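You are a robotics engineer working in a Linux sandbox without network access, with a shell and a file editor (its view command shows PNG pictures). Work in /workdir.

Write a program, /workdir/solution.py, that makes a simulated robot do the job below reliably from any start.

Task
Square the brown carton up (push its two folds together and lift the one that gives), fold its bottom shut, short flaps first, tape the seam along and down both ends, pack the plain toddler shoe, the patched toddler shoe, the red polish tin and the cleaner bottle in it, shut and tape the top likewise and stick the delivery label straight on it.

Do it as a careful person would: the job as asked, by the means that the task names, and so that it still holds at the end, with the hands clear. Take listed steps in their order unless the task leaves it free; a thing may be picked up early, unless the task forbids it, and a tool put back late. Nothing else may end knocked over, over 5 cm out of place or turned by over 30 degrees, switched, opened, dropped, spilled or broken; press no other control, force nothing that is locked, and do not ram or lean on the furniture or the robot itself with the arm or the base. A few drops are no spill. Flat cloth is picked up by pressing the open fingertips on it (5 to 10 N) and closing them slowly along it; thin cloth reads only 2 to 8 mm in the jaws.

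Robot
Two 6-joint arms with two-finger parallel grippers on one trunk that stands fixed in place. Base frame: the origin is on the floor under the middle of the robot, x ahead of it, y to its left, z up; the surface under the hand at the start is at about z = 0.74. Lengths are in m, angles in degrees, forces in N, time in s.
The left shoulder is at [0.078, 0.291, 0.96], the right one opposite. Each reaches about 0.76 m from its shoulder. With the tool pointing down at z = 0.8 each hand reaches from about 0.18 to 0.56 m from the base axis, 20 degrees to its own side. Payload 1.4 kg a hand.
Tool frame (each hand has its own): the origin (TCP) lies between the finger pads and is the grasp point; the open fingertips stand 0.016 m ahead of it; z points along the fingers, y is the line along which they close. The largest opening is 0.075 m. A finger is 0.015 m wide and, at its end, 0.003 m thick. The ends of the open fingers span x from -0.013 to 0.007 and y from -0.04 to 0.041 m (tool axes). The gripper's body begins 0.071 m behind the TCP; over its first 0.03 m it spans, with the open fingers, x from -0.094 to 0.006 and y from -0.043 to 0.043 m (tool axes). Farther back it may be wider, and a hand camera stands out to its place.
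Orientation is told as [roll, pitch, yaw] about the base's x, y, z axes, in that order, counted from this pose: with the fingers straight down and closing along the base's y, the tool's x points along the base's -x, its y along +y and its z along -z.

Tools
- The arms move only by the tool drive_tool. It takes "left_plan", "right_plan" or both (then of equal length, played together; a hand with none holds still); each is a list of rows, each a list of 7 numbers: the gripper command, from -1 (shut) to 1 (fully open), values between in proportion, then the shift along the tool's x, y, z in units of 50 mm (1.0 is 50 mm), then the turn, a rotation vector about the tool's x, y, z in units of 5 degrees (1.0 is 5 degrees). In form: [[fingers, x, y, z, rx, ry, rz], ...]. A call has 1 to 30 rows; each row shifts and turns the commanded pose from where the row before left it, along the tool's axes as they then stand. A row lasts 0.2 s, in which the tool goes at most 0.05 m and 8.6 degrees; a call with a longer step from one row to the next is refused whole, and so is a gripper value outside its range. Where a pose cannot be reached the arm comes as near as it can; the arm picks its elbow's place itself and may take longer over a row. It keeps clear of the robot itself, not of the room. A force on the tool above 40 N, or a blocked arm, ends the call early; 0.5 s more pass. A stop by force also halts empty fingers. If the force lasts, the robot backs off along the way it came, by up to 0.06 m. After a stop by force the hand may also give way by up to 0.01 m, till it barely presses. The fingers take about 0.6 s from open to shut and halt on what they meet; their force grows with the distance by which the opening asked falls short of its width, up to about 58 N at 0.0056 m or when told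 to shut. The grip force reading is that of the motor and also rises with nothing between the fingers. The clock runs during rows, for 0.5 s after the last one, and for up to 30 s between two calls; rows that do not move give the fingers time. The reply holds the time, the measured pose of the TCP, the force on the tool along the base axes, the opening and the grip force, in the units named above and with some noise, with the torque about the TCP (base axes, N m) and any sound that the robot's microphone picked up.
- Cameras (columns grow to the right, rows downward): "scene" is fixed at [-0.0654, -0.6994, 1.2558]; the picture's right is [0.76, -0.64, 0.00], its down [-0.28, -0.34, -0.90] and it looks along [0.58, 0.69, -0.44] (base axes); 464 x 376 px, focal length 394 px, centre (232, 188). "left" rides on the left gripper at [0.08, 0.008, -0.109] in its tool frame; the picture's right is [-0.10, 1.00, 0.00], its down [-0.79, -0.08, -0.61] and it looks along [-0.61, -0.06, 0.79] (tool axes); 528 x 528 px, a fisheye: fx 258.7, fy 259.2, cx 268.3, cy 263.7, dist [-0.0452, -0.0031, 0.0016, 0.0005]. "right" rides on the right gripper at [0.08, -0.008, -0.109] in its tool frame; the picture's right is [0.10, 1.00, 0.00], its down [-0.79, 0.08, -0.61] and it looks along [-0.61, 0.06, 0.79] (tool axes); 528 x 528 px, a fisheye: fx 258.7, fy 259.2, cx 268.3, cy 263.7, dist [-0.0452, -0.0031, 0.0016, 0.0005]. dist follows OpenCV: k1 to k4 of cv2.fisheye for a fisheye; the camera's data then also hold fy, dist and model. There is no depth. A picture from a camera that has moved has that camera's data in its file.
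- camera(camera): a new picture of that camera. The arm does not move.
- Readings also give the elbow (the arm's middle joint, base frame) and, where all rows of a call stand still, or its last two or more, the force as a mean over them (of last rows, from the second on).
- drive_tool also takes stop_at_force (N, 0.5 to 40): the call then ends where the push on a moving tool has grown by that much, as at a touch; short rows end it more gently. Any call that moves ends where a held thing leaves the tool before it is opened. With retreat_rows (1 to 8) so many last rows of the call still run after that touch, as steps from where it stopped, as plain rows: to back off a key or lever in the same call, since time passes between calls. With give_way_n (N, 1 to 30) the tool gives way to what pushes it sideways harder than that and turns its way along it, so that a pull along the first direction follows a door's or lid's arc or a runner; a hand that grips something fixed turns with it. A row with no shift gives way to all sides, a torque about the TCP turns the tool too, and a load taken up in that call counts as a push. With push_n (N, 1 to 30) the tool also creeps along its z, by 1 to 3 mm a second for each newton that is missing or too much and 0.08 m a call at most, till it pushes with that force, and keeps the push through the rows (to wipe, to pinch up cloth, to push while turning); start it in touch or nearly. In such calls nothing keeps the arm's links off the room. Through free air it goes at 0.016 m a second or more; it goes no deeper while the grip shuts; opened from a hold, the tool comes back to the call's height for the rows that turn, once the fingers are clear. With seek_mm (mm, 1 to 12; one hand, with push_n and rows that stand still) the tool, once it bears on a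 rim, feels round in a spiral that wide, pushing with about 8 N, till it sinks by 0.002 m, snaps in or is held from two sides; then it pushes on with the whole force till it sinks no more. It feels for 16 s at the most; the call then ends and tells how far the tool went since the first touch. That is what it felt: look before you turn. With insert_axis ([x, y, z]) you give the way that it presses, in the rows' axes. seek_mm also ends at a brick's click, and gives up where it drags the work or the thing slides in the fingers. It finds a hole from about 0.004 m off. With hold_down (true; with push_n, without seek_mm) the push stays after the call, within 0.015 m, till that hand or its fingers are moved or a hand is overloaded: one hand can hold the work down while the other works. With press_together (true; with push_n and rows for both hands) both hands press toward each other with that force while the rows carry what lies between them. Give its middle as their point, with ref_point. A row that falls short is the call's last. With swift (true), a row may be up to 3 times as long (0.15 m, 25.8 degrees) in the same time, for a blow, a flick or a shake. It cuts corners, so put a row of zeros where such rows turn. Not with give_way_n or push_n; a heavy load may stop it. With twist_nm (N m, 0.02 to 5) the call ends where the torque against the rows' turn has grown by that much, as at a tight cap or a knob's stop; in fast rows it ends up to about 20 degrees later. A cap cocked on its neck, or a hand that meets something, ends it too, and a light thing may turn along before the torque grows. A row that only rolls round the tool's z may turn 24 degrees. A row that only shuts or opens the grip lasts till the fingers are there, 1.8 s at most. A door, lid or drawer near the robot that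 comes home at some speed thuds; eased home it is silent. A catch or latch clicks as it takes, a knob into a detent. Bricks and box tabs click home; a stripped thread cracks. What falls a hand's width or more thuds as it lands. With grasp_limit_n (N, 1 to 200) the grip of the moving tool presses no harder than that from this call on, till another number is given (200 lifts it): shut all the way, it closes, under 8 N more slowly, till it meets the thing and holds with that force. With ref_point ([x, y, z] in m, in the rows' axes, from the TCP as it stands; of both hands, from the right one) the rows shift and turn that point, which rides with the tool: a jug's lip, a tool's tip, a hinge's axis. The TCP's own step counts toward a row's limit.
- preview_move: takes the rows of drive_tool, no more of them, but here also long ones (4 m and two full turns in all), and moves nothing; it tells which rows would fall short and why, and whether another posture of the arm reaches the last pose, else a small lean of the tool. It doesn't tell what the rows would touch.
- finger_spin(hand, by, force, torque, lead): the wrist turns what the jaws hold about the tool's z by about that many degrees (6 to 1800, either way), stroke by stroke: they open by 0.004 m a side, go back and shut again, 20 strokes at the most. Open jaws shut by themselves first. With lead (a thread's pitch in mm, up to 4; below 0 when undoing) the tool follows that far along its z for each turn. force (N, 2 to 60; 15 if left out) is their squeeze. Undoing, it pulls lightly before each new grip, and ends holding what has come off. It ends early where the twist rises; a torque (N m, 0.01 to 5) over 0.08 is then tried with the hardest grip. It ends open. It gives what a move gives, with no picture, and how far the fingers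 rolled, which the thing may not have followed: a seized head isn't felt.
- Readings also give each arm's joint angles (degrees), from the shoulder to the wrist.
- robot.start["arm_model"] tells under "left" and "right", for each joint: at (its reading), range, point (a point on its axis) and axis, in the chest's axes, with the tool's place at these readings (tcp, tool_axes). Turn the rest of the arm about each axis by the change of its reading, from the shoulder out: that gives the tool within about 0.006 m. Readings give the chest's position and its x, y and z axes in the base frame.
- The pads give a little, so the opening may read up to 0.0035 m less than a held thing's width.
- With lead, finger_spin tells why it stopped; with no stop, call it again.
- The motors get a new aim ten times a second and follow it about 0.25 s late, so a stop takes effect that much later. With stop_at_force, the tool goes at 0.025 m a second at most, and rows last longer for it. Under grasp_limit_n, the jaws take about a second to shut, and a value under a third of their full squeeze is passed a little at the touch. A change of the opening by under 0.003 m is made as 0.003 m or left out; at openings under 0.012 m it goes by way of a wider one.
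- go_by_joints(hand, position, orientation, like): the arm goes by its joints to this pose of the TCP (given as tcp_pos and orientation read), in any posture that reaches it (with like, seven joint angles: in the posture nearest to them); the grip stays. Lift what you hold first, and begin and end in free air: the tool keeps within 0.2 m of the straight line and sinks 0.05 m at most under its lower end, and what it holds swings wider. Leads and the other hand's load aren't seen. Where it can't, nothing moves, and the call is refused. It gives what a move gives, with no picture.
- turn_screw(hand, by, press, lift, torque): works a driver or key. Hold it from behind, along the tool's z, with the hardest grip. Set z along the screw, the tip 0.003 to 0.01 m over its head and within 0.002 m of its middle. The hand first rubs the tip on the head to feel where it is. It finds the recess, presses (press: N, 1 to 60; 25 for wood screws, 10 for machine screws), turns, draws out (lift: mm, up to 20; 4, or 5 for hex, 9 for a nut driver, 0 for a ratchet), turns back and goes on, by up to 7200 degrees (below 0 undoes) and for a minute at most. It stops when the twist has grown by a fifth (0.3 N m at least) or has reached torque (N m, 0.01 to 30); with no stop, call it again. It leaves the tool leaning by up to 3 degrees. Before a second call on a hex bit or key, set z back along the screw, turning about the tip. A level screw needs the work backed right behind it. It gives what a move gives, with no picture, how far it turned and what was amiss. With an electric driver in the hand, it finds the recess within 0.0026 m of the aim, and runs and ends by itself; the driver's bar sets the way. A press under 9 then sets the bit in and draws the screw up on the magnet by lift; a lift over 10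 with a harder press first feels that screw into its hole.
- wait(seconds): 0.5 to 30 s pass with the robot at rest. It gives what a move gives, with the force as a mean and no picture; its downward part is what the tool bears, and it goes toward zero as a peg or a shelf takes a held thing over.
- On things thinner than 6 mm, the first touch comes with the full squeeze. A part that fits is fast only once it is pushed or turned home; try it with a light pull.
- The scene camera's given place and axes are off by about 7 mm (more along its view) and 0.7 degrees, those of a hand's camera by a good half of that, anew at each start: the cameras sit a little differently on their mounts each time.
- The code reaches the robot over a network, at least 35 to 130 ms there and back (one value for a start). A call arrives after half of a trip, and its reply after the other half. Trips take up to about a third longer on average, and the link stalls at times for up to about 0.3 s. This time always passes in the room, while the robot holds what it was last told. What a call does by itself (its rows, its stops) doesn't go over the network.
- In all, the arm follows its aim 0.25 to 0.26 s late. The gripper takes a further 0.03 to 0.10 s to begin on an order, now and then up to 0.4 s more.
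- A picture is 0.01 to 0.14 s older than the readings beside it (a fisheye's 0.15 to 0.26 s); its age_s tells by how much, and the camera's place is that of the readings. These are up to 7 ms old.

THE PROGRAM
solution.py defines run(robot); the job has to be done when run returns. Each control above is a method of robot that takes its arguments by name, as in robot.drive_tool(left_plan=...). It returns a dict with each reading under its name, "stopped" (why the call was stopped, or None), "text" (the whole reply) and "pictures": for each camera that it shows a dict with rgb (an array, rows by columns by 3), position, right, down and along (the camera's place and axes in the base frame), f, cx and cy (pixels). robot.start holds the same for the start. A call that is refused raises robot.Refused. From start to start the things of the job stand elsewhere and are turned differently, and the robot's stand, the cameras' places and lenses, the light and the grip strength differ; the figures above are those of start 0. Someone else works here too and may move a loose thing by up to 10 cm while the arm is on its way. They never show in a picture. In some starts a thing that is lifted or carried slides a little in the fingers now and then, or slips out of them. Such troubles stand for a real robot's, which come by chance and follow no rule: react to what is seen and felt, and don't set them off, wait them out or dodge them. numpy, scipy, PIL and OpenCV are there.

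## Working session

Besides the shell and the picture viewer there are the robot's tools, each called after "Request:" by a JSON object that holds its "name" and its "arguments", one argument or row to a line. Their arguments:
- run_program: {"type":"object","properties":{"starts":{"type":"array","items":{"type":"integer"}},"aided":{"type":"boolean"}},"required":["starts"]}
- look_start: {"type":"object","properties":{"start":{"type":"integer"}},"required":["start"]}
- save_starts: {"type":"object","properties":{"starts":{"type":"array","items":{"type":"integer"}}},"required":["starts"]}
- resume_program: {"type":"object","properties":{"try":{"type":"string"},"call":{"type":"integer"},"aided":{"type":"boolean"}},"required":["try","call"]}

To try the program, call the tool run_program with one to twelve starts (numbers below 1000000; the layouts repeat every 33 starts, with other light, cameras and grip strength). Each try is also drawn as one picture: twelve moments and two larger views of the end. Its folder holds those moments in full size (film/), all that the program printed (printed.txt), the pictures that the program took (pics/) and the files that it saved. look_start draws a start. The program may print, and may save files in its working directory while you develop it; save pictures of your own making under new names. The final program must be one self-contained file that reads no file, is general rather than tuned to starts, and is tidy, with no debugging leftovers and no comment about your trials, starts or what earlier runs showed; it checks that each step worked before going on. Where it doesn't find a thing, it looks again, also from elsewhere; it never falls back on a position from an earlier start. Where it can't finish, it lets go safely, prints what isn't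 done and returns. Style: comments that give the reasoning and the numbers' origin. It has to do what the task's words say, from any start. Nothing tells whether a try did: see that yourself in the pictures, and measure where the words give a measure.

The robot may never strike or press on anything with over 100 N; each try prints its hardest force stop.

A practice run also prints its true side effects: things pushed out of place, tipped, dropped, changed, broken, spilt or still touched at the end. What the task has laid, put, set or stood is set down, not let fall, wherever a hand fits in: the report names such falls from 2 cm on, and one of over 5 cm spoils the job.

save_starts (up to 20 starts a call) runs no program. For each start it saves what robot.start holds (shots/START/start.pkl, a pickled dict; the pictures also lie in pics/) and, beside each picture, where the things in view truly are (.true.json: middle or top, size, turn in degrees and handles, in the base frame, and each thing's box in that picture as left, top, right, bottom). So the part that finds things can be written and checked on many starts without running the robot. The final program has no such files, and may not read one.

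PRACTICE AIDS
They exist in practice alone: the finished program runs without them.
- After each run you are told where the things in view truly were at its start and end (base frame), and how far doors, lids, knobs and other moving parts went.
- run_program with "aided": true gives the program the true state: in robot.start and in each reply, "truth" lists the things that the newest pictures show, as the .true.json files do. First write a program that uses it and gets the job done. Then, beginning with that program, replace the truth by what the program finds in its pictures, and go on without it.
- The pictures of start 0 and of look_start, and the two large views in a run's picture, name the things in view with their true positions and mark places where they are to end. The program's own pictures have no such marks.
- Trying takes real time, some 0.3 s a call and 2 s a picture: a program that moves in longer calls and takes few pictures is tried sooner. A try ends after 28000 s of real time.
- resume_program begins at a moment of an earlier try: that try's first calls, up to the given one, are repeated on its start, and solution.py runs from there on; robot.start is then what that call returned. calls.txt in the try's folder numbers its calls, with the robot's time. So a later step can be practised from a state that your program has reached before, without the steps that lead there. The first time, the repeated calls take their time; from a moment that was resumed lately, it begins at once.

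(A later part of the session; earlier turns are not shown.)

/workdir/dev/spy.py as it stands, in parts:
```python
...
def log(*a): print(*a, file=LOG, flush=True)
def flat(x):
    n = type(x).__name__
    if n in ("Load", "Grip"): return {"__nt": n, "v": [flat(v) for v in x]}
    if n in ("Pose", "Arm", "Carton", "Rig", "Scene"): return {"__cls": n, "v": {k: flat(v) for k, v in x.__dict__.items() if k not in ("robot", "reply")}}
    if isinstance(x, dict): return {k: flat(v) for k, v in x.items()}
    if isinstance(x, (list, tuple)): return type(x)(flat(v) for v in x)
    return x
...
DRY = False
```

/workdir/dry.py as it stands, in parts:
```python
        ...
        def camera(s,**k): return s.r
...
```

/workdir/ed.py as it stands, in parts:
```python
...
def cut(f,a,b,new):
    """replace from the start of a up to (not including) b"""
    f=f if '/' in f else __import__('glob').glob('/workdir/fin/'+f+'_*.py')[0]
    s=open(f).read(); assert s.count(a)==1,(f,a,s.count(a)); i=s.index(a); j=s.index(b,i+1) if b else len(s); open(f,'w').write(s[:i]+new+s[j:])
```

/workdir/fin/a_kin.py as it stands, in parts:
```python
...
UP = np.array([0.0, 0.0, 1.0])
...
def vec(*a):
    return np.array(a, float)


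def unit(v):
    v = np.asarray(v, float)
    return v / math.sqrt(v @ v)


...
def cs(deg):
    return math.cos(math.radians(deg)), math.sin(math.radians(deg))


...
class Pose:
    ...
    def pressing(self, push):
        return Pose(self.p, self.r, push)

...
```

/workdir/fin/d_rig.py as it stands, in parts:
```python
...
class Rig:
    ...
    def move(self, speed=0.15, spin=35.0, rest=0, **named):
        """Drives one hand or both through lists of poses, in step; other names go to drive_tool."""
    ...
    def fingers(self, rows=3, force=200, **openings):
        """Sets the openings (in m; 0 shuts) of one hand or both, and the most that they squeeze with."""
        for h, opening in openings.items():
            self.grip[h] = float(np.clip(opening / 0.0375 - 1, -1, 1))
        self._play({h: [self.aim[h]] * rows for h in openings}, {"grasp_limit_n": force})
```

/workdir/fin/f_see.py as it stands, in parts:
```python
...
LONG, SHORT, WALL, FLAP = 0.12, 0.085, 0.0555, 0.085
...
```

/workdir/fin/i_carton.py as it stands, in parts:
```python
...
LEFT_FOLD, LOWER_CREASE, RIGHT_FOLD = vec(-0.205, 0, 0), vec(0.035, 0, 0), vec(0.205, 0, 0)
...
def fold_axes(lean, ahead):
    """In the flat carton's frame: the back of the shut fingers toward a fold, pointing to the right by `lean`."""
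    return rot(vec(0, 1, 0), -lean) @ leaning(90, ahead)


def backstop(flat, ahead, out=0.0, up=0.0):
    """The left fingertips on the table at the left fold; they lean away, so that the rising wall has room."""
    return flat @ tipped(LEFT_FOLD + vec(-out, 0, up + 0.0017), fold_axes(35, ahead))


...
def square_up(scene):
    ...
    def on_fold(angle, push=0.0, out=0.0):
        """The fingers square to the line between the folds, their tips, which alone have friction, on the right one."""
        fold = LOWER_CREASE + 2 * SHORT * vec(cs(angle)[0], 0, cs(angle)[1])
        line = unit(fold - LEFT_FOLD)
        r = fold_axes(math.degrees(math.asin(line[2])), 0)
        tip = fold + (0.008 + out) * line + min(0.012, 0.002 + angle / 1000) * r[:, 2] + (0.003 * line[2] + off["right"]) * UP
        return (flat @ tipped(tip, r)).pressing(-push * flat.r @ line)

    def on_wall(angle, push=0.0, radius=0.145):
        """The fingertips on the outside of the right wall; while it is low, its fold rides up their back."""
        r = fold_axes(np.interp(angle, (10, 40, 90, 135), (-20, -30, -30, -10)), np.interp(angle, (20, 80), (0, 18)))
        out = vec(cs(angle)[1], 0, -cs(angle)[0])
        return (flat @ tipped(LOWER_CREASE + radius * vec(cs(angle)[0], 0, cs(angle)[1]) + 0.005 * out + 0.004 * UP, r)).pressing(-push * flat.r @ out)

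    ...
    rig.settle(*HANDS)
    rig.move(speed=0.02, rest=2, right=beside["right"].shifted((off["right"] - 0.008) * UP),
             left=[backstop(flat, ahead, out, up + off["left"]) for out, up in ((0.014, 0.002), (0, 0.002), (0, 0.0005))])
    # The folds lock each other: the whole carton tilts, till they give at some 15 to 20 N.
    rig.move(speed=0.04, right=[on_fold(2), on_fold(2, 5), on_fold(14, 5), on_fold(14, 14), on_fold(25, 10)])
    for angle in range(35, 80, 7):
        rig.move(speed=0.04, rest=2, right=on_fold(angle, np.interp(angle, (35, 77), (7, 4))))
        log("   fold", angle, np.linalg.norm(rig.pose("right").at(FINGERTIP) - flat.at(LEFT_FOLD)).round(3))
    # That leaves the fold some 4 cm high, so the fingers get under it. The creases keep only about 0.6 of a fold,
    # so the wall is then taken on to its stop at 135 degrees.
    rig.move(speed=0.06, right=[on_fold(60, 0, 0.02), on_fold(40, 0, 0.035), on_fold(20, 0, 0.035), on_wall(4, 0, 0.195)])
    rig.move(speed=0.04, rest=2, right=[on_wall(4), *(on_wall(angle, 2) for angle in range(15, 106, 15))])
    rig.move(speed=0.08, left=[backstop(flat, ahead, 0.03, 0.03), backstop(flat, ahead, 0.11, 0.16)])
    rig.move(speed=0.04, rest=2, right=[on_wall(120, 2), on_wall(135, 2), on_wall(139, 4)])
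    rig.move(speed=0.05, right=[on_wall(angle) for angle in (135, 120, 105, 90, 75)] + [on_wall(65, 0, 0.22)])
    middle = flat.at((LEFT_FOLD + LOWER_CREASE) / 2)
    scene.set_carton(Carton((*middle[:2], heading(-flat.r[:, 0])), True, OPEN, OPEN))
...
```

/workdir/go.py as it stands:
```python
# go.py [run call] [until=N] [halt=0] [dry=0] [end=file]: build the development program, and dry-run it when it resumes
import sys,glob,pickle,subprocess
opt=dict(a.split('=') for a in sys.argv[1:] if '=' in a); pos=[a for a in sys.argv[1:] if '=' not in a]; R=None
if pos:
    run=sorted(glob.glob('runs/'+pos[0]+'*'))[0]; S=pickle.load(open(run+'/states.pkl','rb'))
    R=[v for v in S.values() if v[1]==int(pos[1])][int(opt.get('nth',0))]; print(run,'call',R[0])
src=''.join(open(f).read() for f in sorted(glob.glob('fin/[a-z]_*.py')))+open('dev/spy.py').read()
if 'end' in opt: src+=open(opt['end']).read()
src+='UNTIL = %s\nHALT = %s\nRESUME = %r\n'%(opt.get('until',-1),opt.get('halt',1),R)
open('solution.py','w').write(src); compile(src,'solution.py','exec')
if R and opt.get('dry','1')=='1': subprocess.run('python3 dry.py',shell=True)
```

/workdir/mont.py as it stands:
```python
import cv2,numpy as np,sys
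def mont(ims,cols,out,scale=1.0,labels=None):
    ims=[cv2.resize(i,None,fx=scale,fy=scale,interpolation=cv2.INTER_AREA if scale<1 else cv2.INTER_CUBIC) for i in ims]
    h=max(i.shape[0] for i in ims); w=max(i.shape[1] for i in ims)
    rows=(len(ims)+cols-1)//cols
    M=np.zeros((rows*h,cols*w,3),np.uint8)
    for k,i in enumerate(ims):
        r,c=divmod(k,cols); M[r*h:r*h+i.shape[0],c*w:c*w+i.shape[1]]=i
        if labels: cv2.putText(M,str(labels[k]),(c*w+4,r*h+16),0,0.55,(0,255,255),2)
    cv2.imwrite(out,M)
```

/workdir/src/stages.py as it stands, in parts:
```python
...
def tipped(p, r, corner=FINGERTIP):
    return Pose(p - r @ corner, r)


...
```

```bash
cd /workdir && cat fin/h_goods.py
```

```text
def tipped(place, r, corner=FINGERTIP):
    """The hand's pose with axes r that has a corner of its fingertips at a place."""
    return Pose(place - r @ corner, r)


def leaning(direction, lean):
    """Tool axes: fingers down, their ramp facing a direction, then pointing that way by `lean` degrees."""
    return rot_z(direction) @ rot(vec(0, 1, 0), -lean) @ FINGERS_DOWN


def clear_of(pose, by=0.06):
    """Where the hand comes from, and goes back to."""
    return pose.shifted(by * unit(UP - pose.r[:, 2]))


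def best(options, merit, what):
    """The first option of full merit (1), else the best one; it needs more than 0."""
    found, most = None, 0.0
    for option in options:
        value = merit(option)
        if value > most:
            found, most = option, value
        if most >= 1:
            break
    if found is None:
        raise Trouble(f"no way is found to {what}")
    log("   best", what, found if not isinstance(found, Pose) and len(str(found)) < 60 else "", round(most, 2))
    return found


# How a thing is held: the hand's pose in the thing's frame, the opening to come with, the least and the most
# that the jaws read on it, and their force.
Grip = collections.namedtuple("Grip", "pose opening widths force")
PAD = vec(-0.009, 0, 0)  # the pads' middle


def shoe_grip(side, ramp, lean):
    """A shoe's sides taper, and it slips from a grip across them. So one finger goes inside and pinches the collar;
    with the hand tilted by 13 degrees, as the collar is, the shoe stays level."""
    tip = vec(-0.043 if ramp == 0 else -0.037, 0.02 * side, 0.02)
    return Grip(tipped(tip, rot(vec(1, 0, 0), 13 * side) @ leaning(ramp, lean)), 0.029, (0.0012, 0.012), 35)


def round_grip(name, direction, lean):
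    height, width = (0.02, 0.058) if name == "tin" else (0.05 if lean else 0.064, 0.038)
    return Grip(tipped(height * UP, leaning(direction, lean), PAD), 0.075, (width - 0.006, width + 0.003), 20)


# The gun is carried with the camera behind it. For taping the camera has to be on the nose's side, and the grip
# near the gun's weight, 4.5 N.
GUN_CARRY = Grip(Pose((0, 0, 0.031), leaning(0, 0)), 0.06, (0.015, 0.026), 200)
GUN_WORK = GUN_CARRY._replace(pose=Pose((0.035, 0, 0.029), leaning(180, 0)))
ROLLER, ROLLER_RADIUS = vec(0.235, -0.035, 0.029), 0.0125


def all_grips(name):
    """The ways to hold a thing, the steadier ones first."""
    if name == "gun":
        return [GUN_CARRY, GUN_WORK] + [GUN_CARRY._replace(pose=tipped(0.028 * UP, leaning(0, lean), PAD)) for lean in (20, 35, 48)]
    if "shoe" in name:
        return [shoe_grip(side, ramp, lean) for lean in (0, 10, 20, 30) for ramp in (0, 180) for side in (1, -1)]
    return [round_grip(name, direction, lean) for lean in (0, 20, 35, 45, 52, 60) for direction in range(0, 360, 15)]


def grip_ease(scene, hand, name, at, grip):
    pose = at @ grip.pose
    return scene.rig.ease(hand, [pose, clear_of(pose)], grip.opening, name)


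def take(scene, hand, name, choose):
    """Grips a thing and lifts it; `choose` gives the grip for the place where it is found. Returns that grip."""
    rig = scene.rig
    at = scene.locate(name, hand)
    for _ in range(5):
        grip = choose(at)
        rig.fingers(**{hand: grip.opening})
        rig.travel(hand, clear_of(at @ grip.pose))
        rig.settle(hand)
        # Someone may have moved it meanwhile: go on only if it is still before the fingers.
        at = scene.locate(name, hand, [scene.look(hand)])
        pose = at @ grip.pose
        if np.linalg.norm(clear_of(pose).p - rig.goal[hand].p) < 0.012 and np.linalg.norm(turn_between(pose.r, rig.goal[hand].r)) < 10:
            break
    else:
        raise Trouble(f"the {name} does not stay in one place")
    rig.move(speed=0.05, rest=1, **{hand: [clear_of(pose), pose]})
    rig.fingers(rows=7, force=grip.force, **{hand: 0})
    check_grip(rig, hand, name, grip)
    scene.remove(name)
    inverse = grip.pose.inverse()
    rig.load[hand] = Load(placed(inverse, bulk_balls(THINGS[name], Pose((0, 0, 0)))))
    if name == "gun":
        rig.load[hand] = rig.load[hand]._replace(weight=4.5, middle=inverse.at((0.11, 0.015, 0.029)), point=inverse.at(ROLLER))
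    scene.held[hand] = (name, grip)
    rig.move(speed=0.06, **{hand: pose.shifted(0.045 * UP)})
    check_grip(rig, hand, name, grip)
    return grip


def check_grip(rig, hand, name, grip):
    if not grip.widths[0] < rig.opening(hand) < grip.widths[1]:
        raise Trouble(f"the {name} is not in the {hand} hand as it should be")


def release(scene, hand, opening):
    scene.rig.load[hand], scene.held[hand] = NO_LOAD, None
    scene.rig.fingers(rows=4, **{hand: opening})


def set_down(scene, hand, to):
    rig, (name, grip) = scene.rig, scene.held[hand]
    pose = to @ grip.pose
    rig.travel(hand, pose.shifted(0.04 * UP), speed=0.15)
    rig.settle(hand)
    check_grip(rig, hand, name, grip)
    rig.move(speed=0.06, **{hand: pose.shifted(0.012 * UP)})
    rig.load[hand] = rig.load[hand]._replace(weight=0.0)  # the table takes it over
    rig.move(speed=0.03, rest=2, **{hand: pose})
    scene.put(name, (*to.p[:2], heading(to.r[:, 0])))
    release(scene, hand, min(grip.opening, 0.022) if "shoe" in name else grip.opening)
    rig.move(speed=0.08, **{hand: clear_of(pose)})


def fits(scene, name, at, room):
    """Whether a thing can stand there: on the table, and with that much room to the other things."""
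    balls = bulk_balls(THINGS[name], at)
    feet = balls[-len(balls) // 2:] if name == "gun" else balls  # the gun's handle may overhang
    return (np.all(scene.on_table(feet[:, :3] - vec(0.025, 0, 0)) & scene.on_table(feet[:, :3] + vec(0, 0.035, 0)))
            and scene.rig.room(balls, "table", name) > room)


def carry(scene, hand, name, places):
    """Brings a thing to the first of these places that the hand gets to with ease."""
    plan = {}

    def choose(at):
        def merit(grip):
            ease = grip_ease(scene, hand, name, at, grip)
            if ease > 0:
                kind = tuple(np.round(grip.pose.r[2], 3)) if name in ("tin", "bottle") else id(grip)
                if kind not in arrivals:
                    arrivals[kind] = arrival(grip)
                ease = min(ease, arrivals[kind][0])
            return ease

        def arrival(grip):
            found = (0.0, None)
            for to in places:
                for turn in (0, 25, -25, 50, -50) if name in ("tin", "bottle") else (None,):
                    if turn is not None:  # a round thing may arrive turned any way
                        to = level(*to.p[:2], heading(to.p - arm_base(hand)) + turn - heading(-grip.pose.r[:, 0]))
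                    found = max(found, (grip_ease(scene, hand, name, to, grip), to), key=lambda f: f[0])
                    if found[0] >= 1:
                        return found
            return found

        arrivals = {}
        grip = best(all_grips(name), merit, f"carry the {name}")
        plan["to"] = arrival(grip)[1]
        return grip

    take(scene, hand, name, choose)
    set_down(scene, hand, plan["to"])


def places_near(at, reach, step, turns):
    """Places round one, the nearest first; 10 degrees of turn count as 1 cm."""
    steps = np.arange(-reach, reach + 1e-6, step)
    ways = sorted(itertools.product(steps, steps, turns), key=lambda w: math.hypot(w[0], w[1]) + abs(w[2]) / 1000)
    return (level(at.p[0] + x, at.p[1] + y, heading(at.r[:, 0]) + turn) for x, y, turn in ways)


def lowering(name):
    """How the right hand packs a thing: its grips, its way down in the carton's frame, and the opening that frees it.

    The floor is 228 by 158 mm. The shoes lie along the long walls, the tin at their heels, and the bottle stands
    in the lane between them. The hand is tilted toward the robot so that the wrist's motor clears the far flap.
    """
    def way(r, *steps):
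        return [tipped(vec(s, f, z), rot(vec(1, 0, 0), -tilt) @ r) for s, f, z, tilt in steps]

    directions = sorted(range(-180, 180, 15), key=lambda d: abs(d - 20))
    if name == "plain shoe":
        return [shoe_grip(-1, 0, 0)], way(leaning(0, 0), (-0.025, -0.03, 0.255, 24), (-0.005, -0.045, 0.13, 27),
                                          (-0.005, -0.058, 0.05, 27), (-0.005, -0.0645, 0.039, 27)), 0.016
    if name == "patched shoe":
        return [shoe_grip(-1, 0, 0)], way(leaning(0, 0), (-0.025, -0.005, 0.255, 10), (-0.005, 0.008, 0.13, 7),
                                          (-0.005, 0.02, 0.045, 3), (-0.005, 0.026, 0.03, 2)), 0.02
    if name == "tin":
        return [round_grip(name, d, 35) for d in directions], way(leaning(180, 35), (-0.068, 0, 0.24, 7), (-0.068, 0, 0.08, 7),
                                                                  (-0.072, -0.002, 0.03, 7), (-0.078, -0.002, 0.016, 7)), 0.068
    return [round_grip(name, d, 0) for d in directions], way(leaning(180, 0), (0.004, -0.01, 0.275, 14), (0.004, 0, 0.13, 4),
                                                             (0.004, 0, 0.07, 0), (0.004, 0, 0.057, 0)), 0.052


def pack(scene, name):
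    """The left hand can't reach into the carton, nor the right one to the goods: the table between them is the relay."""
    rig, (grips, way, opening) = scene.rig, lowering(name)

    def ease(at):
        return max(grip_ease(scene, "right", name, at, grip) for grip in grips[:7])

    if ease(level(*scene.places[name])) < 0.6:
        rig.park("right")
        turns = (0, -15, 15, -30, 30, 45) if "shoe" in name else (0,)
        relays = (at for at in places_near(scene.spot(*RELAY), 0.06, 0.02, turns) if fits(scene, name, at, 0.02) and ease(at) > 0.8)
        carry(scene, "left", name, list(itertools.islice(relays, 60)))
    rig.park("left")
    box = scene.locate_carton("right").frame()
    grip = take(scene, "right", name, lambda at: best(grips, lambda g: grip_ease(scene, "right", name, at, g), f"grip the {name}"))
    way = [box @ pose for pose in way]
    rig.travel("right", way[0], speed=0.15)
    rig.settle("right")
    check_grip(rig, "right", name, grip)
    rig.move(speed=0.06, right=way[1:-1])
    rig.move(speed=0.03, rest=1, right=way[-1])
    release(scene, "right", opening)
    rig.move(speed=0.08, right=[way[-1].shifted(-0.025 * way[-1].r[:, 2]), way[1], way[0]])
    log("   packed", peek(name, box))
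```

```bash
cd /workdir && cat fin/j_seal.py; cat lg.sh; cat show.py; ls runs | tail -8
```

```text
def on_flap(hinge, inward, r, angle, radius, gap, corner, push):
    """The hand with axes r and a fingertip's corner on the outer face of a flap that is folded in by an angle."""
    c, s = cs(angle)
    out = UP * s - inward * c
    return tipped(hinge + radius * (UP * c + inward * s) + (0.004 + gap) * out, r, corner).pressing(-push * out)


def flap_angle(rig, hand, corner, hinge, inward):
    """The angle of the flap under the fingertip."""
    arm = rig.pose(hand).at(corner) - hinge
    return math.degrees(math.atan2(arm @ inward, arm[2])) + 3


def fold_short(scene):
    """Both short flaps at once, so that the pushes cancel. They spring back by 60 degrees, so they are taken to 150."""
    rig, carton = scene.rig, scene.carton
    box = carton.frame()
    inward = {h: -SIDE[h] * box.r[:, 0] for h in HANDS}
    hinge = {h: box.at((LONG * SIDE[h], -0.008, carton.below + WALL - 0.004)) for h in HANDS}

    def finger(h, skew, angle, push=0.0):
        # The ramp of the fingers bears down on the flap's edge: a level push would shear the carton flat.
        lean = np.interp(angle, (0, 15, 30, 60, 90, 120, 135, 150, 165), (12, 14, 18, 27, 30, 27, 23, 17, 8))
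        ahead = np.interp(angle, (30, 60, 90, 150), (40, 33, 24, 18))
        along = -(UP * cs(ahead)[0] + box.r[:, 1] * cs(ahead)[1]) * cs(lean)[0] + inward[h] * cs(lean)[1]
        corner = RAMP_END + (EDGE_END - RAMP_END) * np.interp(angle, (100, 125), (0, 1))
        return on_flap(hinge[h], inward[h], tool_axes(along, -inward[h]) @ rot_z(skew), angle, np.interp(angle, (90, 120), (0.064, 0.058)),
                       np.interp(angle, (0, 15, 30), (0.01, 0.006, 0)), corner, push)

    def fold(*steps, speed=0.03):
        rig.move(speed=speed, rest=2, **{h: [finger(h, skew[h], *step) for step in steps] for h in HANDS})
        angles = [flap_angle(rig, h, EDGE_END, hinge[h], inward[h]) for h in HANDS]
        log("   angles", np.round(angles))
        return np.mean(angles)

    skew = {h: best((0, 10, 20, 30, -10), lambda k: 0.3 + margin(h, *(finger(h, k, a) for a in (0, 60, 90, 150))) / 16, "reach the short flaps")
            for h in HANDS}
    rig.fingers(left=0, right=0)
    rig.approach(**{h: finger(h, skew[h], 0).shifted(-0.03 * inward[h] + 0.01 * UP) for h in HANDS})
    rig.settle(*HANDS)
    aim = 145
    reached = fold((0, 0), (15, 0), (30, 1), (45, 2), *((angle, 3) for angle in (60, 75, 90, 105, 120, 135, aim)))
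    while reached < 147.5 and aim < 160:
        aim += np.clip(149 - reached, 2, 6)
        reached = fold((aim, 3))
    rig.wait(15)  # the creases creep, which is worth another 10 degrees
    fold(*((angle,) for angle in (135, 120, 105, 90, 70)), speed=0.06)
    rig.move(speed=0.06, **{h: finger(h, skew[h], 45).shifted(0.065 * UP - 0.05 * inward[h]) for h in HANDS})
    scene.set_carton(Carton(carton.place, False, carton.lower, HALF_SHUT))
    rig.park("left")
    scene.locate_carton("right")
    if reached < 140:
        raise Trouble("the short flaps have not gone in")


def holding(box, top, up=0.0, push=0.0):
    """The open left hand across the seam, a finger on each long flap."""
    return (box @ tipped(vec(0.015, 0, top + up), leaning(180, 48), EDGE_END)).pressing(-push * UP)


def fold_long(scene):
    """Folds both long flaps down and leaves the left hand holding them, for they would spring back by 45 degrees.

    The two pushes lie in one line and the right hand is open, with two points on its flap: else the carton spins.
    """
    rig, carton = scene.rig, scene.carton
    box, top = carton.frame(), carton.below + WALL + 0.002
    s, f = box.r[:, 0], box.r[:, 1]
    axes = {"left": box.r @ rot(vec(1, 0, 0), 12) @ leaning(180, 56), "right": box.r @ leaning(-90, 46)}
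    corner = {"left": EDGE_END, "right": RAMP_END}

    def hinge(h, angle):
        return box.at((np.interp(angle, (60, 90), (0, 0.015 if h == "left" else -0.03)), -SHORT * SIDE[h], top - 0.002))

    def finger(h, angle, push=0.0, gap=0.0):
        return on_flap(hinge(h, angle), f * SIDE[h], axes[h], angle, 0.064, np.interp(angle, (0, 30, 90), (0.004, 0.001, -0.002)) + gap, corner[h], push)

    log("   long margins", {h: [round(margin(h, finger(h, a))) for a in (0, 45, 90)] for h in HANDS})
    rig.fingers(left=0, right=0.07)
    rig.approach(**{h: finger(h, 0, gap=0.03) for h in HANDS})
    rig.move(speed=0.08, **{h: finger(h, 0, gap=0.012) for h in HANDS})
    rig.settle(*HANDS)
    for steps in (((0, 0), (4, 2), (15, 5), (30, 6)), ((45, 6), (60, 6)), ((75, 6), (90, 7))):
        rig.move(speed=0.03, rest=2, **{h: [finger(h, *step) for step in steps] for h in HANDS})
        angles = [flap_angle(rig, h, corner[h], hinge(h, 90), f * SIDE[h]) for h in HANDS]
        log("   angles", np.round(angles))
    if min(angles) < 75:
        raise Trouble("the long flaps have not gone down")
    rig.grip["right"] = -1.0
    rig.move(speed=0.04, right=finger("right", 90, 7).shifted(-0.03 * s))
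    for share in (0, 0.33, 0.66, 1):  # one left finger stays on its flap while the other crosses the seam
        rig.grip["left"] = 0.062 * share / 0.0375 - 1
        rig.move(speed=0.05, left=holding(box, top, 0.003, 4).shifted(-0.031 * (1 - share) * f))
    rig.move(speed=0.04, rest=2, left=holding(box, top, 0, 16))
    rig.move(speed=0.06, right=finger("right", 90, gap=0.03).shifted(-0.04 * s))
    scene.hold = box
    scene.set_carton(Carton(carton.place, False, carton.lower, SHUT))
    scene.locate_carton("right")


def tape(scene):
    """One stroke of the gun: up the right end, along the seam, down the left end, and a tilt that cuts the tape.

    The corners are felt for, by where the roller gets to. The tape only sticks under 7 N or more.
    """
    rig, box, top = scene.rig, scene.carton.frame(), scene.carton.height() - 0.0005
    grip = take(scene, "right", "gun", lambda at: GUN_WORK)
    s, end = box.r[:, 0], OUTSIDE[0] + ROLLER_RADIUS

    def gun(along, up, slope, ahead=0.0, down=0.0):
        """The roller's place from the top's middle, the handle's slope over the way ahead, and the push."""
        nose, back = -(s * cs(slope)[0] + UP * cs(slope)[1]), UP * cs(slope)[0] - s * cs(slope)[1]
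        frame = tipped(box.at((along, 0, top + up)), np.column_stack([nose, back, cross(nose, back)]), ROLLER)
        return (frame @ grip.pose).pressing(ahead * s - down * UP)

    def roll(*steps):
        rig.move(speed=0.025, spin=15, rest=1, right=[gun(*step) for step in steps])
        at = box.local((rig.pose("right") @ grip.pose.inverse()).at(ROLLER)) - top * UP
        log("   roll", np.round(steps[-1], 3).tolist(), np.round(1000 * at))
        return at[0], at[2]

    def aside(up, push=0.0):
        """The shut left fingers on the far flap, beside the gun's track: they keep the carton from sliding."""
        r = tool_axes(vec(-1.25, 0.78, -1), rot_z(8) @ vec(1, 0, 0))
        return (box @ tipped(vec(0.055, -0.063, top + up), r, EDGE_END)).pressing(-push * UP)

    rig.travel("right", gun(-end - 0.035, -0.06, 102), speed=0.15)
    rig.settle("right")
    near, up = roll((-end, -0.06, 102), (-end, -0.06, 102, 8), (-end, -0.02, 102, 8, -2))
    for rise in np.arange(-0.015, 0.035, 0.005):
        along, up = roll((-end, rise, 102, 5, -2))
        if along > near + 0.007:
            break
    along, lid = roll((near + 0.018, up + 0.002, 98, 2, 1), (near + 0.028, up - 0.002, 95, 2, 6), (near + 0.036, up - 0.002, 92, 2, 10))
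    # The roller keeps the flaps shut now, and the left hand gets out of its way.
    rig.move(speed=0.06, left=[holding(scene.hold, top, 0, 6), holding(scene.hold, top, 0.025)])
    rig.fingers(left=0)
    rig.move(speed=0.06, left=[aside(0.025), aside(0), aside(0, 14)])
    far = near + 2 * end
    along, lid = roll((-0.05, lid, 78, 2, 10), (0.03, lid, 62, 2, 10), (far - 0.045, lid, 50, 2, 10))
    for beyond in np.arange(-0.035, 0.02, 0.005):
        along, up = roll((far + beyond, lid, 45, 1, 7))
        if up < lid - 0.004:
            break
    far, low = along - 0.002, lid - 0.068
    roll((far + 0.002, lid - 0.012, 38, 0, 3), (far, lid - 0.018, 36, -3, 2), (far, lid - 0.02, 35, -8, 2), (far, low, 35, -8, 2))
    roll((far, low, 42, -6), (far, low, 54, -6))  # the blade meets the tape at 50 degrees
    roll((far, low, 50), (far + 0.037, low + 0.005, 50))
    rig.move(speed=0.06, left=[aside(0), aside(0.03)])
    rig.park("left")
    set_down(scene, "right", scene.rest)


def label_axes(pitch, skew, side):
    """In the label's frame: jaws above and below it, pointing along it and down by `pitch`, the camera to one side."""
    return rot(vec(0, 1, 0), pitch) @ rot_z(skew) @ tool_axes(vec(1, 0, 0), vec(0, side, 0))


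def stick_label(scene):
    """The left hand draws the label by its free end and lays it on the near flap; the right one presses it on."""
    rig = scene.rig
    rig.park("left")
    carton = scene.locate_carton("right")
    goal = carton.frame() @ Pose((0, 0.043, carton.height()), rot_z(180))
    end = vec(-0.039, 0, 0)  # the fingertips' place on the label, 18 mm in from its end
    laying = ((-0.036, 0.1, 15), (-0.032, 0.06, 14), (-0.034, 0.04, 14), (-0.038, 0.025, 16), (-0.039, 0.015, 22))

    def drawing(feeder, pitch, skew, side):
        pinch = tipped(end + 0.075 * UP, label_axes(pitch, skew, side))
        return [feeder @ pinch.shifted(vec(x, 0, z)) for x, z in ((-0.04, 0), (0, 0), (-0.02, 0.005), (-0.05, 0.015), (-0.1, 0.06))]

    def laid(x, up, pitch):
        return goal @ tipped(vec(x, 0, up), label_axes(pitch, *how[1:]))

    def presser(x, y, up=0.0, push=0.0):
        return (goal @ tipped(vec(x, y, up), leaning(132, 36), EDGE_END)).pressing(-push * UP)

    def merit(option):
        lay = [goal @ tipped(vec(x, 0, up), label_axes(pitch, *option[1:])) for x, up, pitch in laying]
        return min(rig.ease("left", drawing(feeder, *option), 0.024, "label"), margin("left", *lay) / 8)

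    rig.park("right")
    feeder = scene.locate("label", "left")
    rig.fingers(left=0.024, right=0)
    for _ in range(4):
        how = best(itertools.product((22, 30, 38, 46), (0, -10, 10, -20, 20, -30, 30), (1, -1)), merit, "reach the label")
        rig.travel("left", drawing(feeder, *how)[0])
        rig.settle("left")
        was, feeder = feeder, scene.locate("label", "left", [scene.look("left")])
        if np.linalg.norm(drawing(feeder, *how)[0].p - rig.goal["left"].p) < 0.012:
            feeder = was
            break
    way = drawing(feeder, *how)
    rig.move(speed=0.04, left=way[1])
    rig.settle("left")
    rig.fingers(rows=6, left=0)
    rig.move(speed=0.04, left=way[2:])
    rig.load["left"] = Load(placed(tipped(end, label_axes(0, *how[1:])).inverse(), block_balls(Pose((0, 0, 0)), (0.057, 0.038, 0.015))))
    rig.travel("left", laid(*laying[0]), speed=0.15)
    rig.settle("left")
    rig.move(speed=0.03, rest=2, left=[laid(*step) for step in laying[1:]])
    rig.load["left"] = NO_LOAD
    rig.travel("right", presser(0.045, 0, 0.03))
    rig.move(speed=0.04, right=[presser(0.045, 0), presser(0.045, 0, 0, 6), presser(0.02, 0, 0, 6)])
    rig.fingers(left=0.016)
    rig.move(speed=0.04, left=[laid(-0.07, 0.015, 22), laid(-0.13, 0.04, 22)])
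    rig.move(speed=0.05, right=[presser(0.02, 0), presser(0.02, 0, 0.02)])
    rig.park("left")
    for x, y in itertools.product((0.045, 0.0, -0.025, -0.047), (0, 0.027, -0.027)):  # dabs: a stroke would drag the carton along
        rig.move(speed=0.06, right=[presser(x, y, 0.02), presser(x, y), presser(x, y, 0, 6), presser(x, y), presser(x, y, 0.02)])
    log("   label", peek("label", goal))
#!/bin/bash
# lg.sh [run] [first step] [last step]: compact log; A=1 shows every call
r=$(ls -d runs/${1:-}* | tail -n 1); echo $r
awk -v a=${2:-0} -v b=${3:-99} '/^==/{n=$2} n>=a&&n<=b' $r/log.txt | { [ -n "$A" ] && cat || grep -vE '^#[0-9]+( [LR]\[[^!]*| cam [a-z]+ *|)$'; } | sed -E 's/  +/ /g; s/heard: //; s/\b0\././g' | grep -vE "${X:-^zzz}" | cut -c1-${W:-190}
import sys,glob,os
from mont import *
# show.py run [pattern|indices...] 
run=sorted(glob.glob('runs/*'+sys.argv[1]+'*'))[-1] if sys.argv[1]!='-' else max(glob.glob('runs/*'),key=os.path.getmtime)
fs=[f for f in sorted(glob.glob(run+'/pics/*.png')) if not os.path.basename(f).startswith('000')]
a=sys.argv[2:]
cols=int(a[0]) if a else 4; sc=float(a[1]) if len(a)>1 else 0.8
if len(a)>2:
    if a[2] in('scene','left','right'): fs=[f for f in fs if a[2] in f]; a=a[1:]
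    if len(a)>2: fs=eval('fs['+a[2]+']') if ':' in a[2] else [fs[int(i)] for i in a[2].split(',')]
print(run,len(fs))
mont([cv2.imread(f) for f in fs],cols,'v/m1.png',sc,[os.path.basename(f)[:-4] for f in fs])
068_start19
068_start21
068_start31
068_start7
069_start7
070_start7
071_start7
072_start7
```

```bash
cd /workdir && A=1 W=230 ./lg.sh 072 4 4; ls src; grep -n "def crack\|def square\|def over" -r src/*.py --include=*.py -l | grep -v resume
```

```text
runs/072_start7
== 4 square the carton up call 88 t145 cpu0
 best reach the left fold 0 1
#89 L[367,355,1177] F[1,0,1] o0 e[0,1,-1] R[270,-287,1025] F[0,0,-1] o0 e[-2,1,-3]
#90 R[419,-508,811] F[-4,2,2] o0 e[-2,0,-1]
#91 L[433,-56,809] F[-5,2,1] o0 e[0,2,-1]
#92 L[434,-58,771] F[-3,1,2] o0 e[0,0,1] R[421,-508,773] F[-1,0,1] o0 e[-1,0,1]
#93 L[433,-58,757] F[0,0,1] o0 e[-1,1,11] !stopped in row 11 (left hand): the force on the tool changed by as much as was asked; the commanded pose now lies on the row's line, as far along as t
#94 L[432,-58,765] F[0,0,-2] o0 e[-1,1,-5]
#95
#96
 table left -.0009
#97 R[421,-509,758] F[-2,0,1] o0 e[0,-1,9] !stopped in row 14 (right hand): the force on the tool changed by as much as was asked; the commanded pose now lies on the row's line, as far along as 
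#98 R[420,-507,770] F[2,-2,-2] o0 e[0,0,-3]
#99
#100
 table right -.003
#101 L[434,-58,768] F[-2,1,-2] o0 e[1,1,-2] R[421,-508,772] F[-3,1,0] o0 e[0,-1,0]
#102 L[433,-59,769] F[4,-2,-2] o0 e[0,0,-2] R[422,-508,772] F[-2,1,-1] o0 e[0,-1,0]
#103 L[432,-73,760] F[-4,2,2] o0 e[-1,0,1] R[421,-508,762] F[-1,0,1] o0 e[-1,-1,1]
#104 R[422,-475,818] F[2,-9,-1] o0 e[5,-23,2]
#105 R[425,-468,847] F[0,-9,0] o0 e[3,-23,5]
 fold 35 .404
#106 R[426,-462,865] F[1,-11,1] o0 e[3,-28,7]
 fold 42 .404
#107 R[428,-453,886] F[4,-14,4] o0 e[3,-32,13]
 fold 49 .402
#108 R[427,-418,892] F[-2,-4,1] o0 e[1,-12,6]
 fold 56 .37
#109 R[427,-398,900] F[-2,-4,0] o0 e[-1,-8,3]
 fold 63 .355
#110 R[427,-383,909] F[0,-4,1] o0 e[-1,-11,3]
 fold 70 .345
#111 R[428,-362,917] F[-4,-3,0] o0 e[-2,-9,5]
 fold 77 .33
#112 R[421,-519,772] F[-5,4,2] o0 e[0,-2,1]
#113 R[419,-360,895] F[5,-6,0] o0 e[-1,-6,-2]
#114 R[424,-302,896] F[2,-7,2] o0 e[2,-15,-3]
#115 L[435,41,914] F[0,0,-2] o0 e[0,2,-3]
#116 R[424,-211,859] F[-1,-1,2] o0 e[0,-1,2]
#117 R[420,-419,955] F[-6,4,-2] o0 e[0,1,1]
#118 L[371,350,1177] F[-1,1,-5] o0 e[4,-4,-1]
#119 R[297,-232,981] F[2,0,2] o0 e[-1,-1,-2]
#121 cam right lew=25
#122 R[366,-326,983] F[-5,1,-2] o0 e[0,-2,1]
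#124 cam right 
 carton .450 -.182 92 off 12 -44 -0 q0.60
cam.py
dev.py
exp.py
expbase.py
kin.py
probe1.py
probe2.py
probe3.py
probe_base.py
resume.py
rig.py
shape.py
stages.py
```

```bash
cd /workdir && ls runs/026*; cat runs/026*/log.txt | cut -c1-220 | tail -60
```

```text
calls.txt
film
film.png
jlog.pkl
log.txt
pics
printed.txt
solution.py
states.pkl
#48 t176 L[0.463, -0.063, 0.757] F[4, 10, 8] o0 e[13, 12, 0] R[0.416, -0.336, 0.913] F[4, 0, 2] o0 e[-1, -3, 0]  letf=1.3 lew=80.1 riw=80.1 C[0.44, -0.182, 0.742] y-100 t0
#49 t178 R[0.421, -0.301, 0.916] F[-4, -2, 0] o0 e[1, -6, 2]  letf=1.3 lew=91.7 riw=91.7 C[0.44, -0.182, 0.742] y-100 t0
#50 cam scene  letf=1.3 lew=91.7 riw=91.7 C[0.44, -0.182, 0.742] y-100 t0
#51 t181 L[0.461, 0.048, 0.915] F[0, 0, -1] o0 e[-1, 2, -3]  letf=1.3 lew=91.6 riw=91.6 C[0.433, -0.182, 0.742] y-96 t0
#52 t183 R[0.422, -0.271, 0.912] F[-3, -2, 1] o0 e[0, -5, 2]  letf=1.3 lew=101.2 riw=101.2 C[0.433, -0.18, 0.742] y-97 t0
#53 t185 R[0.424, -0.227, 0.893] F[-3, -3, 1] o0 e[-1, -3, 1]  letf=1.3 lew=116.6 riw=116.6 C[0.433, -0.177, 0.742] y-97 t0
#54 t187 R[0.428, -0.19, 0.866] F[-3, -3, 0] o0 e[-1, -2, 1]  letf=1.3 lew=131.6 riw=131.6 C[0.433, -0.174, 0.742] y-97 t0
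#55 t189 R[0.427, -0.188, 0.852] F[1, 0, 22] o0 e[-5, -27, 23]  letf=1.3 lew=135 riw=135 C[0.433, -0.174, 0.742] y-97 t0
#56 cam scene  letf=1.3 lew=135 riw=135 C[0.433, -0.174, 0.742] y-97 t0
#57 t194 R[0.415, -0.326, 0.922] F[3, 1, 0] o0 e[-1, -3, -1]  letf=1.3 lew=85.3 riw=85.3 C[0.433, -0.174, 0.742] y-97 t0
#58 t196 R[0.414, -0.351, 0.94] F[2, 2, -1] o0 e[1, -2, -1]  letf=1.3 lew=85.3 riw=85.3 C[0.433, -0.174, 0.742] y-97 t0
#59 cam scene  letf=1.3 lew=85.3 riw=85.3 C[0.433, -0.174, 0.742] y-97 t0
```

```bash
cd /workdir && grep -n "def run" -A70 runs/026*/solution.py | cut -c1-200 | head -100; cat runs/072_start7/calls.txt | tail -40 | cut -c1-150 | head -5
```

```text
407:def run(robot):
408-    try: exp(*start0(robot))
409-    except Trouble as t: log("TROUBLE", t)
410-def cs(a): return math.cos(math.radians(a)), math.sin(math.radians(a))
411-def carton_frame(spy):
412-    c = spy.truth["inside"]; e = vec(*cs(c["yaw"]), 0); f = np.cross(UP, e)
413-    mid = vec(c["top"][0], c["top"][1], 0.74) + 0.049*f
414-    return mid, e, f
415-ROLLER = vec(0.227, -0.036, 0)
416-def gun_pose(c, s, along, z, beta):
417-    u = -(s * cs(beta)[0] + UP * cs(beta)[1]); v = -(s * cs(beta)[1] - UP * cs(beta)[0])
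418-    R = np.column_stack([u, v, np.cross(u, v)])
419-    return Pose(vec(c[0], c[1], 0) + s * along + UP * z - R @ ROLLER, R)
420-def gun_grip(flip, u0, gamma=0, w=0.0):
421-    z = vec(cs(gamma)[1], 0, -cs(gamma)[0]); x = vec(cs(gamma)[0], 0, cs(gamma)[1]) * (1 if flip else -1)
422-    return Pose((u0, 0, w), tool_axes(z, x))
423-L,W=.24,.17
424-def corners(c,yaw,th):
425-    e=vec(*cs(yaw),0); g=vec(*cs(yaw+th),0); c=vec(c[0],c[1],0)
426-    A=c-L/2*e-W/2*g
427-    return A,A+L*e,A+L*e+W*g,A+W*g,e,g
428-def pinch(p,along,tilt,flip=-1):
429-    z=-UP*cs(tilt)[0]+along*cs(tilt)[1]
430-    return Pose(p,tool_axes(z,along*flip))
431-def standing(spy):
432-    c=spy.truth["brown carton"]; th=spy.now.get("left wall",spy.now.get("right wall"))["now"]
433-    return vec(*c["centre"][:2],0)+W/2*vec(*cs(c["yaw"]+th),0), c["yaw"], th
434-def touch(rig, h, way, dist, N=8):
435-    rig.move(speed=0.008, stop_at_force=N, **{h: rig.goal[h].shifted(way*dist)})
436-    log("touch", h, rig.pose(h).at(FINGERTIP))
437-def poke(p, inward, lean, ahead=0):
438-    """closed fingertips: lowest corner on p, body leaning away from inward"""
439-    z = -UP*cs(lean)[0] + inward*cs(lean)[1]
440-    R = tool_axes(z, -np.cross(UP, inward)*np.sign(np.cross(UP, inward)[0])) @ rot([0,1,0], -ahead)
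441-    return Pose(p - R@FINGERTIP + UP*0.003*abs(cs(lean)[1]), R)
442-def exp(spy, rig):
443-    mid = vec(0.470,-0.125,0.74); e = vec(*cs(-96),0)
444-    def R(th, N, extra=0):
445-        A, B = mid-0.12*e, mid+0.12*e
446-        c = B + 0.17*(e*cs(th)[0]+UP*cs(th)[1]); d = unit(c-A); lean = math.degrees(math.asin(d[2]))*0.7
447-        z = -UP*cs(lean)[0] + e*cs(lean)[1]
448-        return poke(c + (0.008+extra)*d + z*0.012, -e, -lean, 18).pressing(-N*d)
449-    by = vec(-0.04,-0.07,0); mid = mid+by
450-    rig.move(speed=0.05, left=[rig.goal["left"].shifted(0.002*UP), rig.goal["left"].shifted(by+0.002*UP)], right=[rig.goal["right"], R(82, 3)], rest=2)
451-    rig.move(speed=0.04, right=R(95, 2), rest=2)
452-    spy.camera(camera="scene")
453-    rig.move(speed=0.08, left=[rig.goal["left"].shifted(-0.03*e+0.03*UP), rig.goal["left"].shifted(-0.12*e+0.16*UP)])
454-    for th in (105, 120, 135, 150):
455-        rig.move(speed=0.04, right=R(th, 1.5), rest=2)
456-    spy.camera(camera="scene")
457-    rig.move(speed=0.05, right=[R(th, 0) for th in (140, 125, 110, 95)]+[R(90,0,0.01)], rest=2)
458-    rig.move(speed=0.03, right=R(90,0,0.04), rest=2)
459-    spy.camera(camera="scene")
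93 157.0 s drive_tool
94 158.4 s drive_tool
95 159.2 s go_by_joints
96 160.0 s go_by_joints
97 163.3 s drive_tool
```

View /workdir/runs/072_start7/film.png

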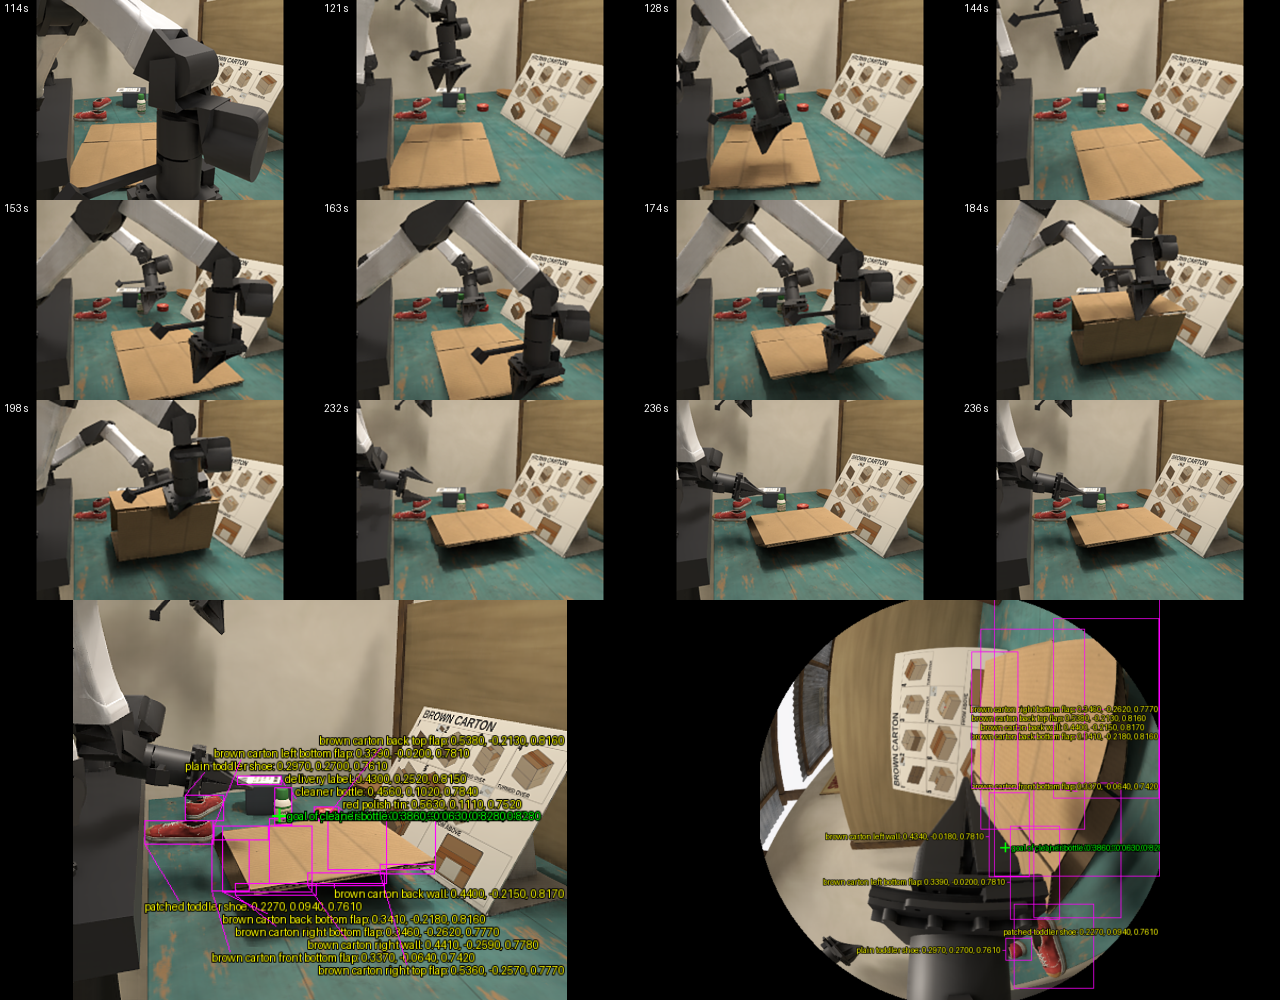

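```bash
cd /workdir && A=1 W=200 ./lg.sh 071 4 4 | tail -n +16; grep -n "def square_up" -A48 runs/071*/solution.py | cut -c1-190 | grep -v '^--' | sed -n 5,48p
```

```text
#100
 table right -.0035
#101 L[434,-58,768] F[0,1,-2] o0 e[1,0,-2] R[422,-508,772] F[3,-1,-2] o0 e[0,0,0]
#102 L[433,-57,769] F[0,0,-2] o0 e[0,1,-3] R[423,-508,772] F[-4,2,-1] o0 e[1,-1,1]
#103 L[432,-73,761] F[-5,2,1] o0 e[-1,0,1] R[421,-508,762] F[0,0,1] o0 e[-1,0,1]
#104 R[419,-487,759] F[-3,0,0] o0 e[1,-6,0]
#105 R[422,-484,786] F[4,-5,-2] o0 e[2,-8,0]
#106 R[421,-478,786] F[0,-10,0] o0 e[8,-28,0]
#107 R[422,-476,803] F[1,-10,0] o0 e[7,-29,0]
#108 R[421,-474,818] F[3,-9,0] o0 e[4,-21,3]
#109 R[425,-330,923] F[0,-3,6] o0 e[0,-13,9]
#110 L[436,41,927] F[-1,0,-2] o0 e[1,1,-2] R[425,-316,922] F[-4,-1,0] o0 e[0,-1,2]
#111 R[430,-175,839] F[-2,-3,1] o0 e[0,-2,1]
#112 R[422,-383,949] F[-1,0,-2] o0 e[1,-1,1]
#113 L[369,355,1178] F[2,0,3] o0 e[1,2,0]
#114 R[298,-231,984] F[2,0,1] o0 e[0,0,2]
#116 cam right lew=23
#117 R[367,-324,981] F[-3,1,-2] o0 e[2,1,-1]
#119 cam right 
 carton .444 -.249 91 off 12 -41 3 q0.58
1423-    """
1424-    rig, flat = scene.rig, level(*scene.places["carton"])
1425-    ahead = backstop_lean(scene, flat)
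1426-
1427-    def lifter(angle, push=0.0, out=0.0):
1428-        fold = LOWER_CREASE + 2 * SHORT * vec(cs(angle)[0], 0, cs(angle)[1])
1429-        line = unit(fold - LEFT_FOLD)
1430-        lean = math.degrees(math.asin(line[2])) * np.interp(angle, (50, 82), (1, 0.7))
1431-        r = fold_axes(lean, np.interp(angle, (20, 80), (0, 18)))
1432-        # The fingers' back bears on the fold, their tips 4 to 12 mm below it.
1433-        tip = fold + (0.008 + out) * line + min(0.012, 0.002 + angle / 1000) * (fold_axes(lean, 0)[:, 2]) + 0.003 * cs(lean)[1] * UP
1434-        return (flat @ tipped(tip, r)).pressing(-push * flat.r @ line)
1435-
1436-    rig.fingers(left=0, right=0)
1437-    beside = {"left": backstop(flat, ahead, 0.014, 0.012), "right": flat @ tipped(RIGHT_FOLD + vec(0.02, 0, 0.012), fold_axes(0, 0))}
1438-    rig.approach(**{h: beside[h].shifted(0.04 * UP) for h in HANDS})
1439-    rig.move(speed=0.06, **beside)
1440-    off = {h: feel_table(rig, h) * UP for h in HANDS}
1441-    rig.move(**beside)
1442-    rig.settle(*HANDS)
1443-    rig.move(speed=0.02, rest=2, right=beside["right"].shifted(off["right"] - 0.008 * UP),
1444-             left=[backstop(flat, ahead, out, up).shifted(off["left"]) for out, up in ((0.014, 0.002), (0, 0.002), (0, 0.0005))])
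1445-    # The folds lock each other till the whole carton has tilted by about 19 degrees under some 14 N.
1446-    for steps in (((2, 0), (2, 5)), ((8, 5), (14, 5)), ((14, 14),), ((20, 14),), ((25, 10),), ((35, 7), (50, 6), (70, 5), (90, 4))):
1447-        rig.move(speed=0.04, rest=2, right=[lifter(*step).shifted(off["right"]) for step in steps])
1448-    rig.move(speed=0.08, left=[backstop(flat, ahead, 0.03, 0.04), backstop(flat, ahead, 0.11, 0.17)], right=lifter(92, 2))
1449-    rig.move(speed=0.04, rest=2, right=[lifter(angle, 1.5) for angle in (105, 120, 135, 150)])
1450-    rig.move(speed=0.05, right=[lifter(angle) for angle in (140, 125, 110, 95)] + [lifter(88, 0, 0.01), lifter(85, 0, 0.05)])
1451-    middle = flat.at((LEFT_FOLD + LOWER_CREASE) / 2)
1452-    scene.set_carton(Carton((*middle[:2], heading(-flat.r[:, 0])), True, OPEN, OPEN))
1453-    rig.park("left")
1454-    if abs(scene.locate_carton("right", shear_step=4).shear) > 20:
1455-        raise Trouble("the carton has not stayed square")
1456-
1457-
1458-def stand_up(scene, spot):
1459-    """Stands the lying carton on its far end: the right hand pinches the upper flap at the near end and lifts it."""
1460-    rig, carton, to = scene.rig, scene.carton, scene.spot(*spot)
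1461-    tube = Pose(carton.walls().p, rot_z(carton.place[2] - 90))  # x runs away from the robot
1462-    edge = vec(carton.below, 0, -OUTSIDE[1])  # that it rolls on
1463-    start, end = Pose(tube.at(edge), tube.r), to @ Pose((0, OUTSIDE[1], 0), rot_z(-90))
1464-
1465-    def pinch(skew, angle, share=1.0, lift=0.0, bend=0.0):
1466-        at = start.toward(end, share).shifted(lift * UP) @ Pose((0, 0, 0), rot(vec(0, 1, 0), angle)) @ Pose(-edge)
```

```bash
cd /workdir && cat ed.py && cat >> dev/spy.py <<'EOF'
def watch(*what):
    if not SPY.truth or DRY: return
    SPY.camera(camera="scene"); t = SPY.now.get("brown carton")
    if t: log("   watch", *what, np.round(1000 * np.array(t["centre"])).astype(int).tolist(), "y%.0f t%s" % (t["yaw"], t.get("tilt", 0)))
EOF
python3 - <<'EOF'
from ed import *
cut('i','    def on_wall(angle','    rig.fingers(left=0, right=0)\n    beside','''    def on_corner(angle, push=0.0, out=0.0):
        """The fingers' slippery back on the raised fold, 22 mm from their tips. It tapers by 12 degrees, and is
        held square to the line between the folds: any other push would tip the carton or drive it away."""
        fold = LOWER_CREASE + 2 * SHORT * vec(cs(angle)[0], 0, cs(angle)[1]) + 0.004 * UP
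        line = unit(fold - LEFT_FOLD)
        r = fold_axes(math.degrees(math.asin(line[2])) - 12, np.interp(angle, (20, 80), (0, 18)))
        return (flat @ tipped(fold + (0.011 + out) * line + 0.022 * r[:, 2], r)).pressing(-push * flat.r @ line)

''')
cut('i','    # That leaves the fold','    middle = flat.at','''    # That leaves the fold some 6 cm high, for a better hold. The creases keep only about 0.6 of a fold, so the
    # wall is then taken on to its stop at 135 degrees.
    watch("cracked")  # dev
    rig.move(speed=0.06, right=[on_fold(60, 0, 0.02), on_fold(40, 0, 0.035), on_fold(20, 0, 0.035), on_corner(14, 0, 0.02)])
    watch("back")  # dev
    rig.move(speed=0.04, rest=2, right=[on_corner(14), on_corner(20, 5), on_corner(35, 5), on_corner(50, 4)])
    watch(50)  # dev
    rig.move(speed=0.04, rest=2, right=[on_corner(angle, 3) for angle in (65, 80, 95)])
    watch(95)  # dev
    rig.move(speed=0.08, left=[backstop(flat, ahead, 0.03, 0.03), backstop(flat, ahead, 0.11, 0.16)])
    rig.move(speed=0.04, rest=2, right=[on_corner(105, 1.5), on_corner(120, 1.5), on_corner(135, 1.5), on_corner(141, 3)])
    watch(141)  # dev
    rig.move(speed=0.05, right=[on_corner(angle) for angle in (135, 120, 105, 90)] + [on_corner(80, 0, 0.01), on_corner(78, 0, 0.05)])
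    watch("end")  # dev
''')
EOF
python3 go.py 071 4 until=6 | tail -5
```

```text
def sub(f,a,b,n=1):
    f=f if '/' in f else __import__('glob').glob('/workdir/fin/'+f+'_*.py')[0]
    s=open(f).read(); assert s.count(a)>=1,(f,a); assert n==0 or s.count(a)==1,('many',f,a); open(f,'w').write(s.replace(a,b))
def cut(f,a,b,new):
    """replace from the start of a up to (not including) b"""
    f=f if '/' in f else __import__('glob').glob('/workdir/fin/'+f+'_*.py')[0]
    s=open(f).read(); assert s.count(a)==1,(f,a,s.count(a)); i=s.index(a); j=s.index(b,i+1) if b else len(s); open(f,'w').write(s[:i]+new+s[j:])
resume dry to step 6 3s over  near {} 
runs/071_start7 call 88
```

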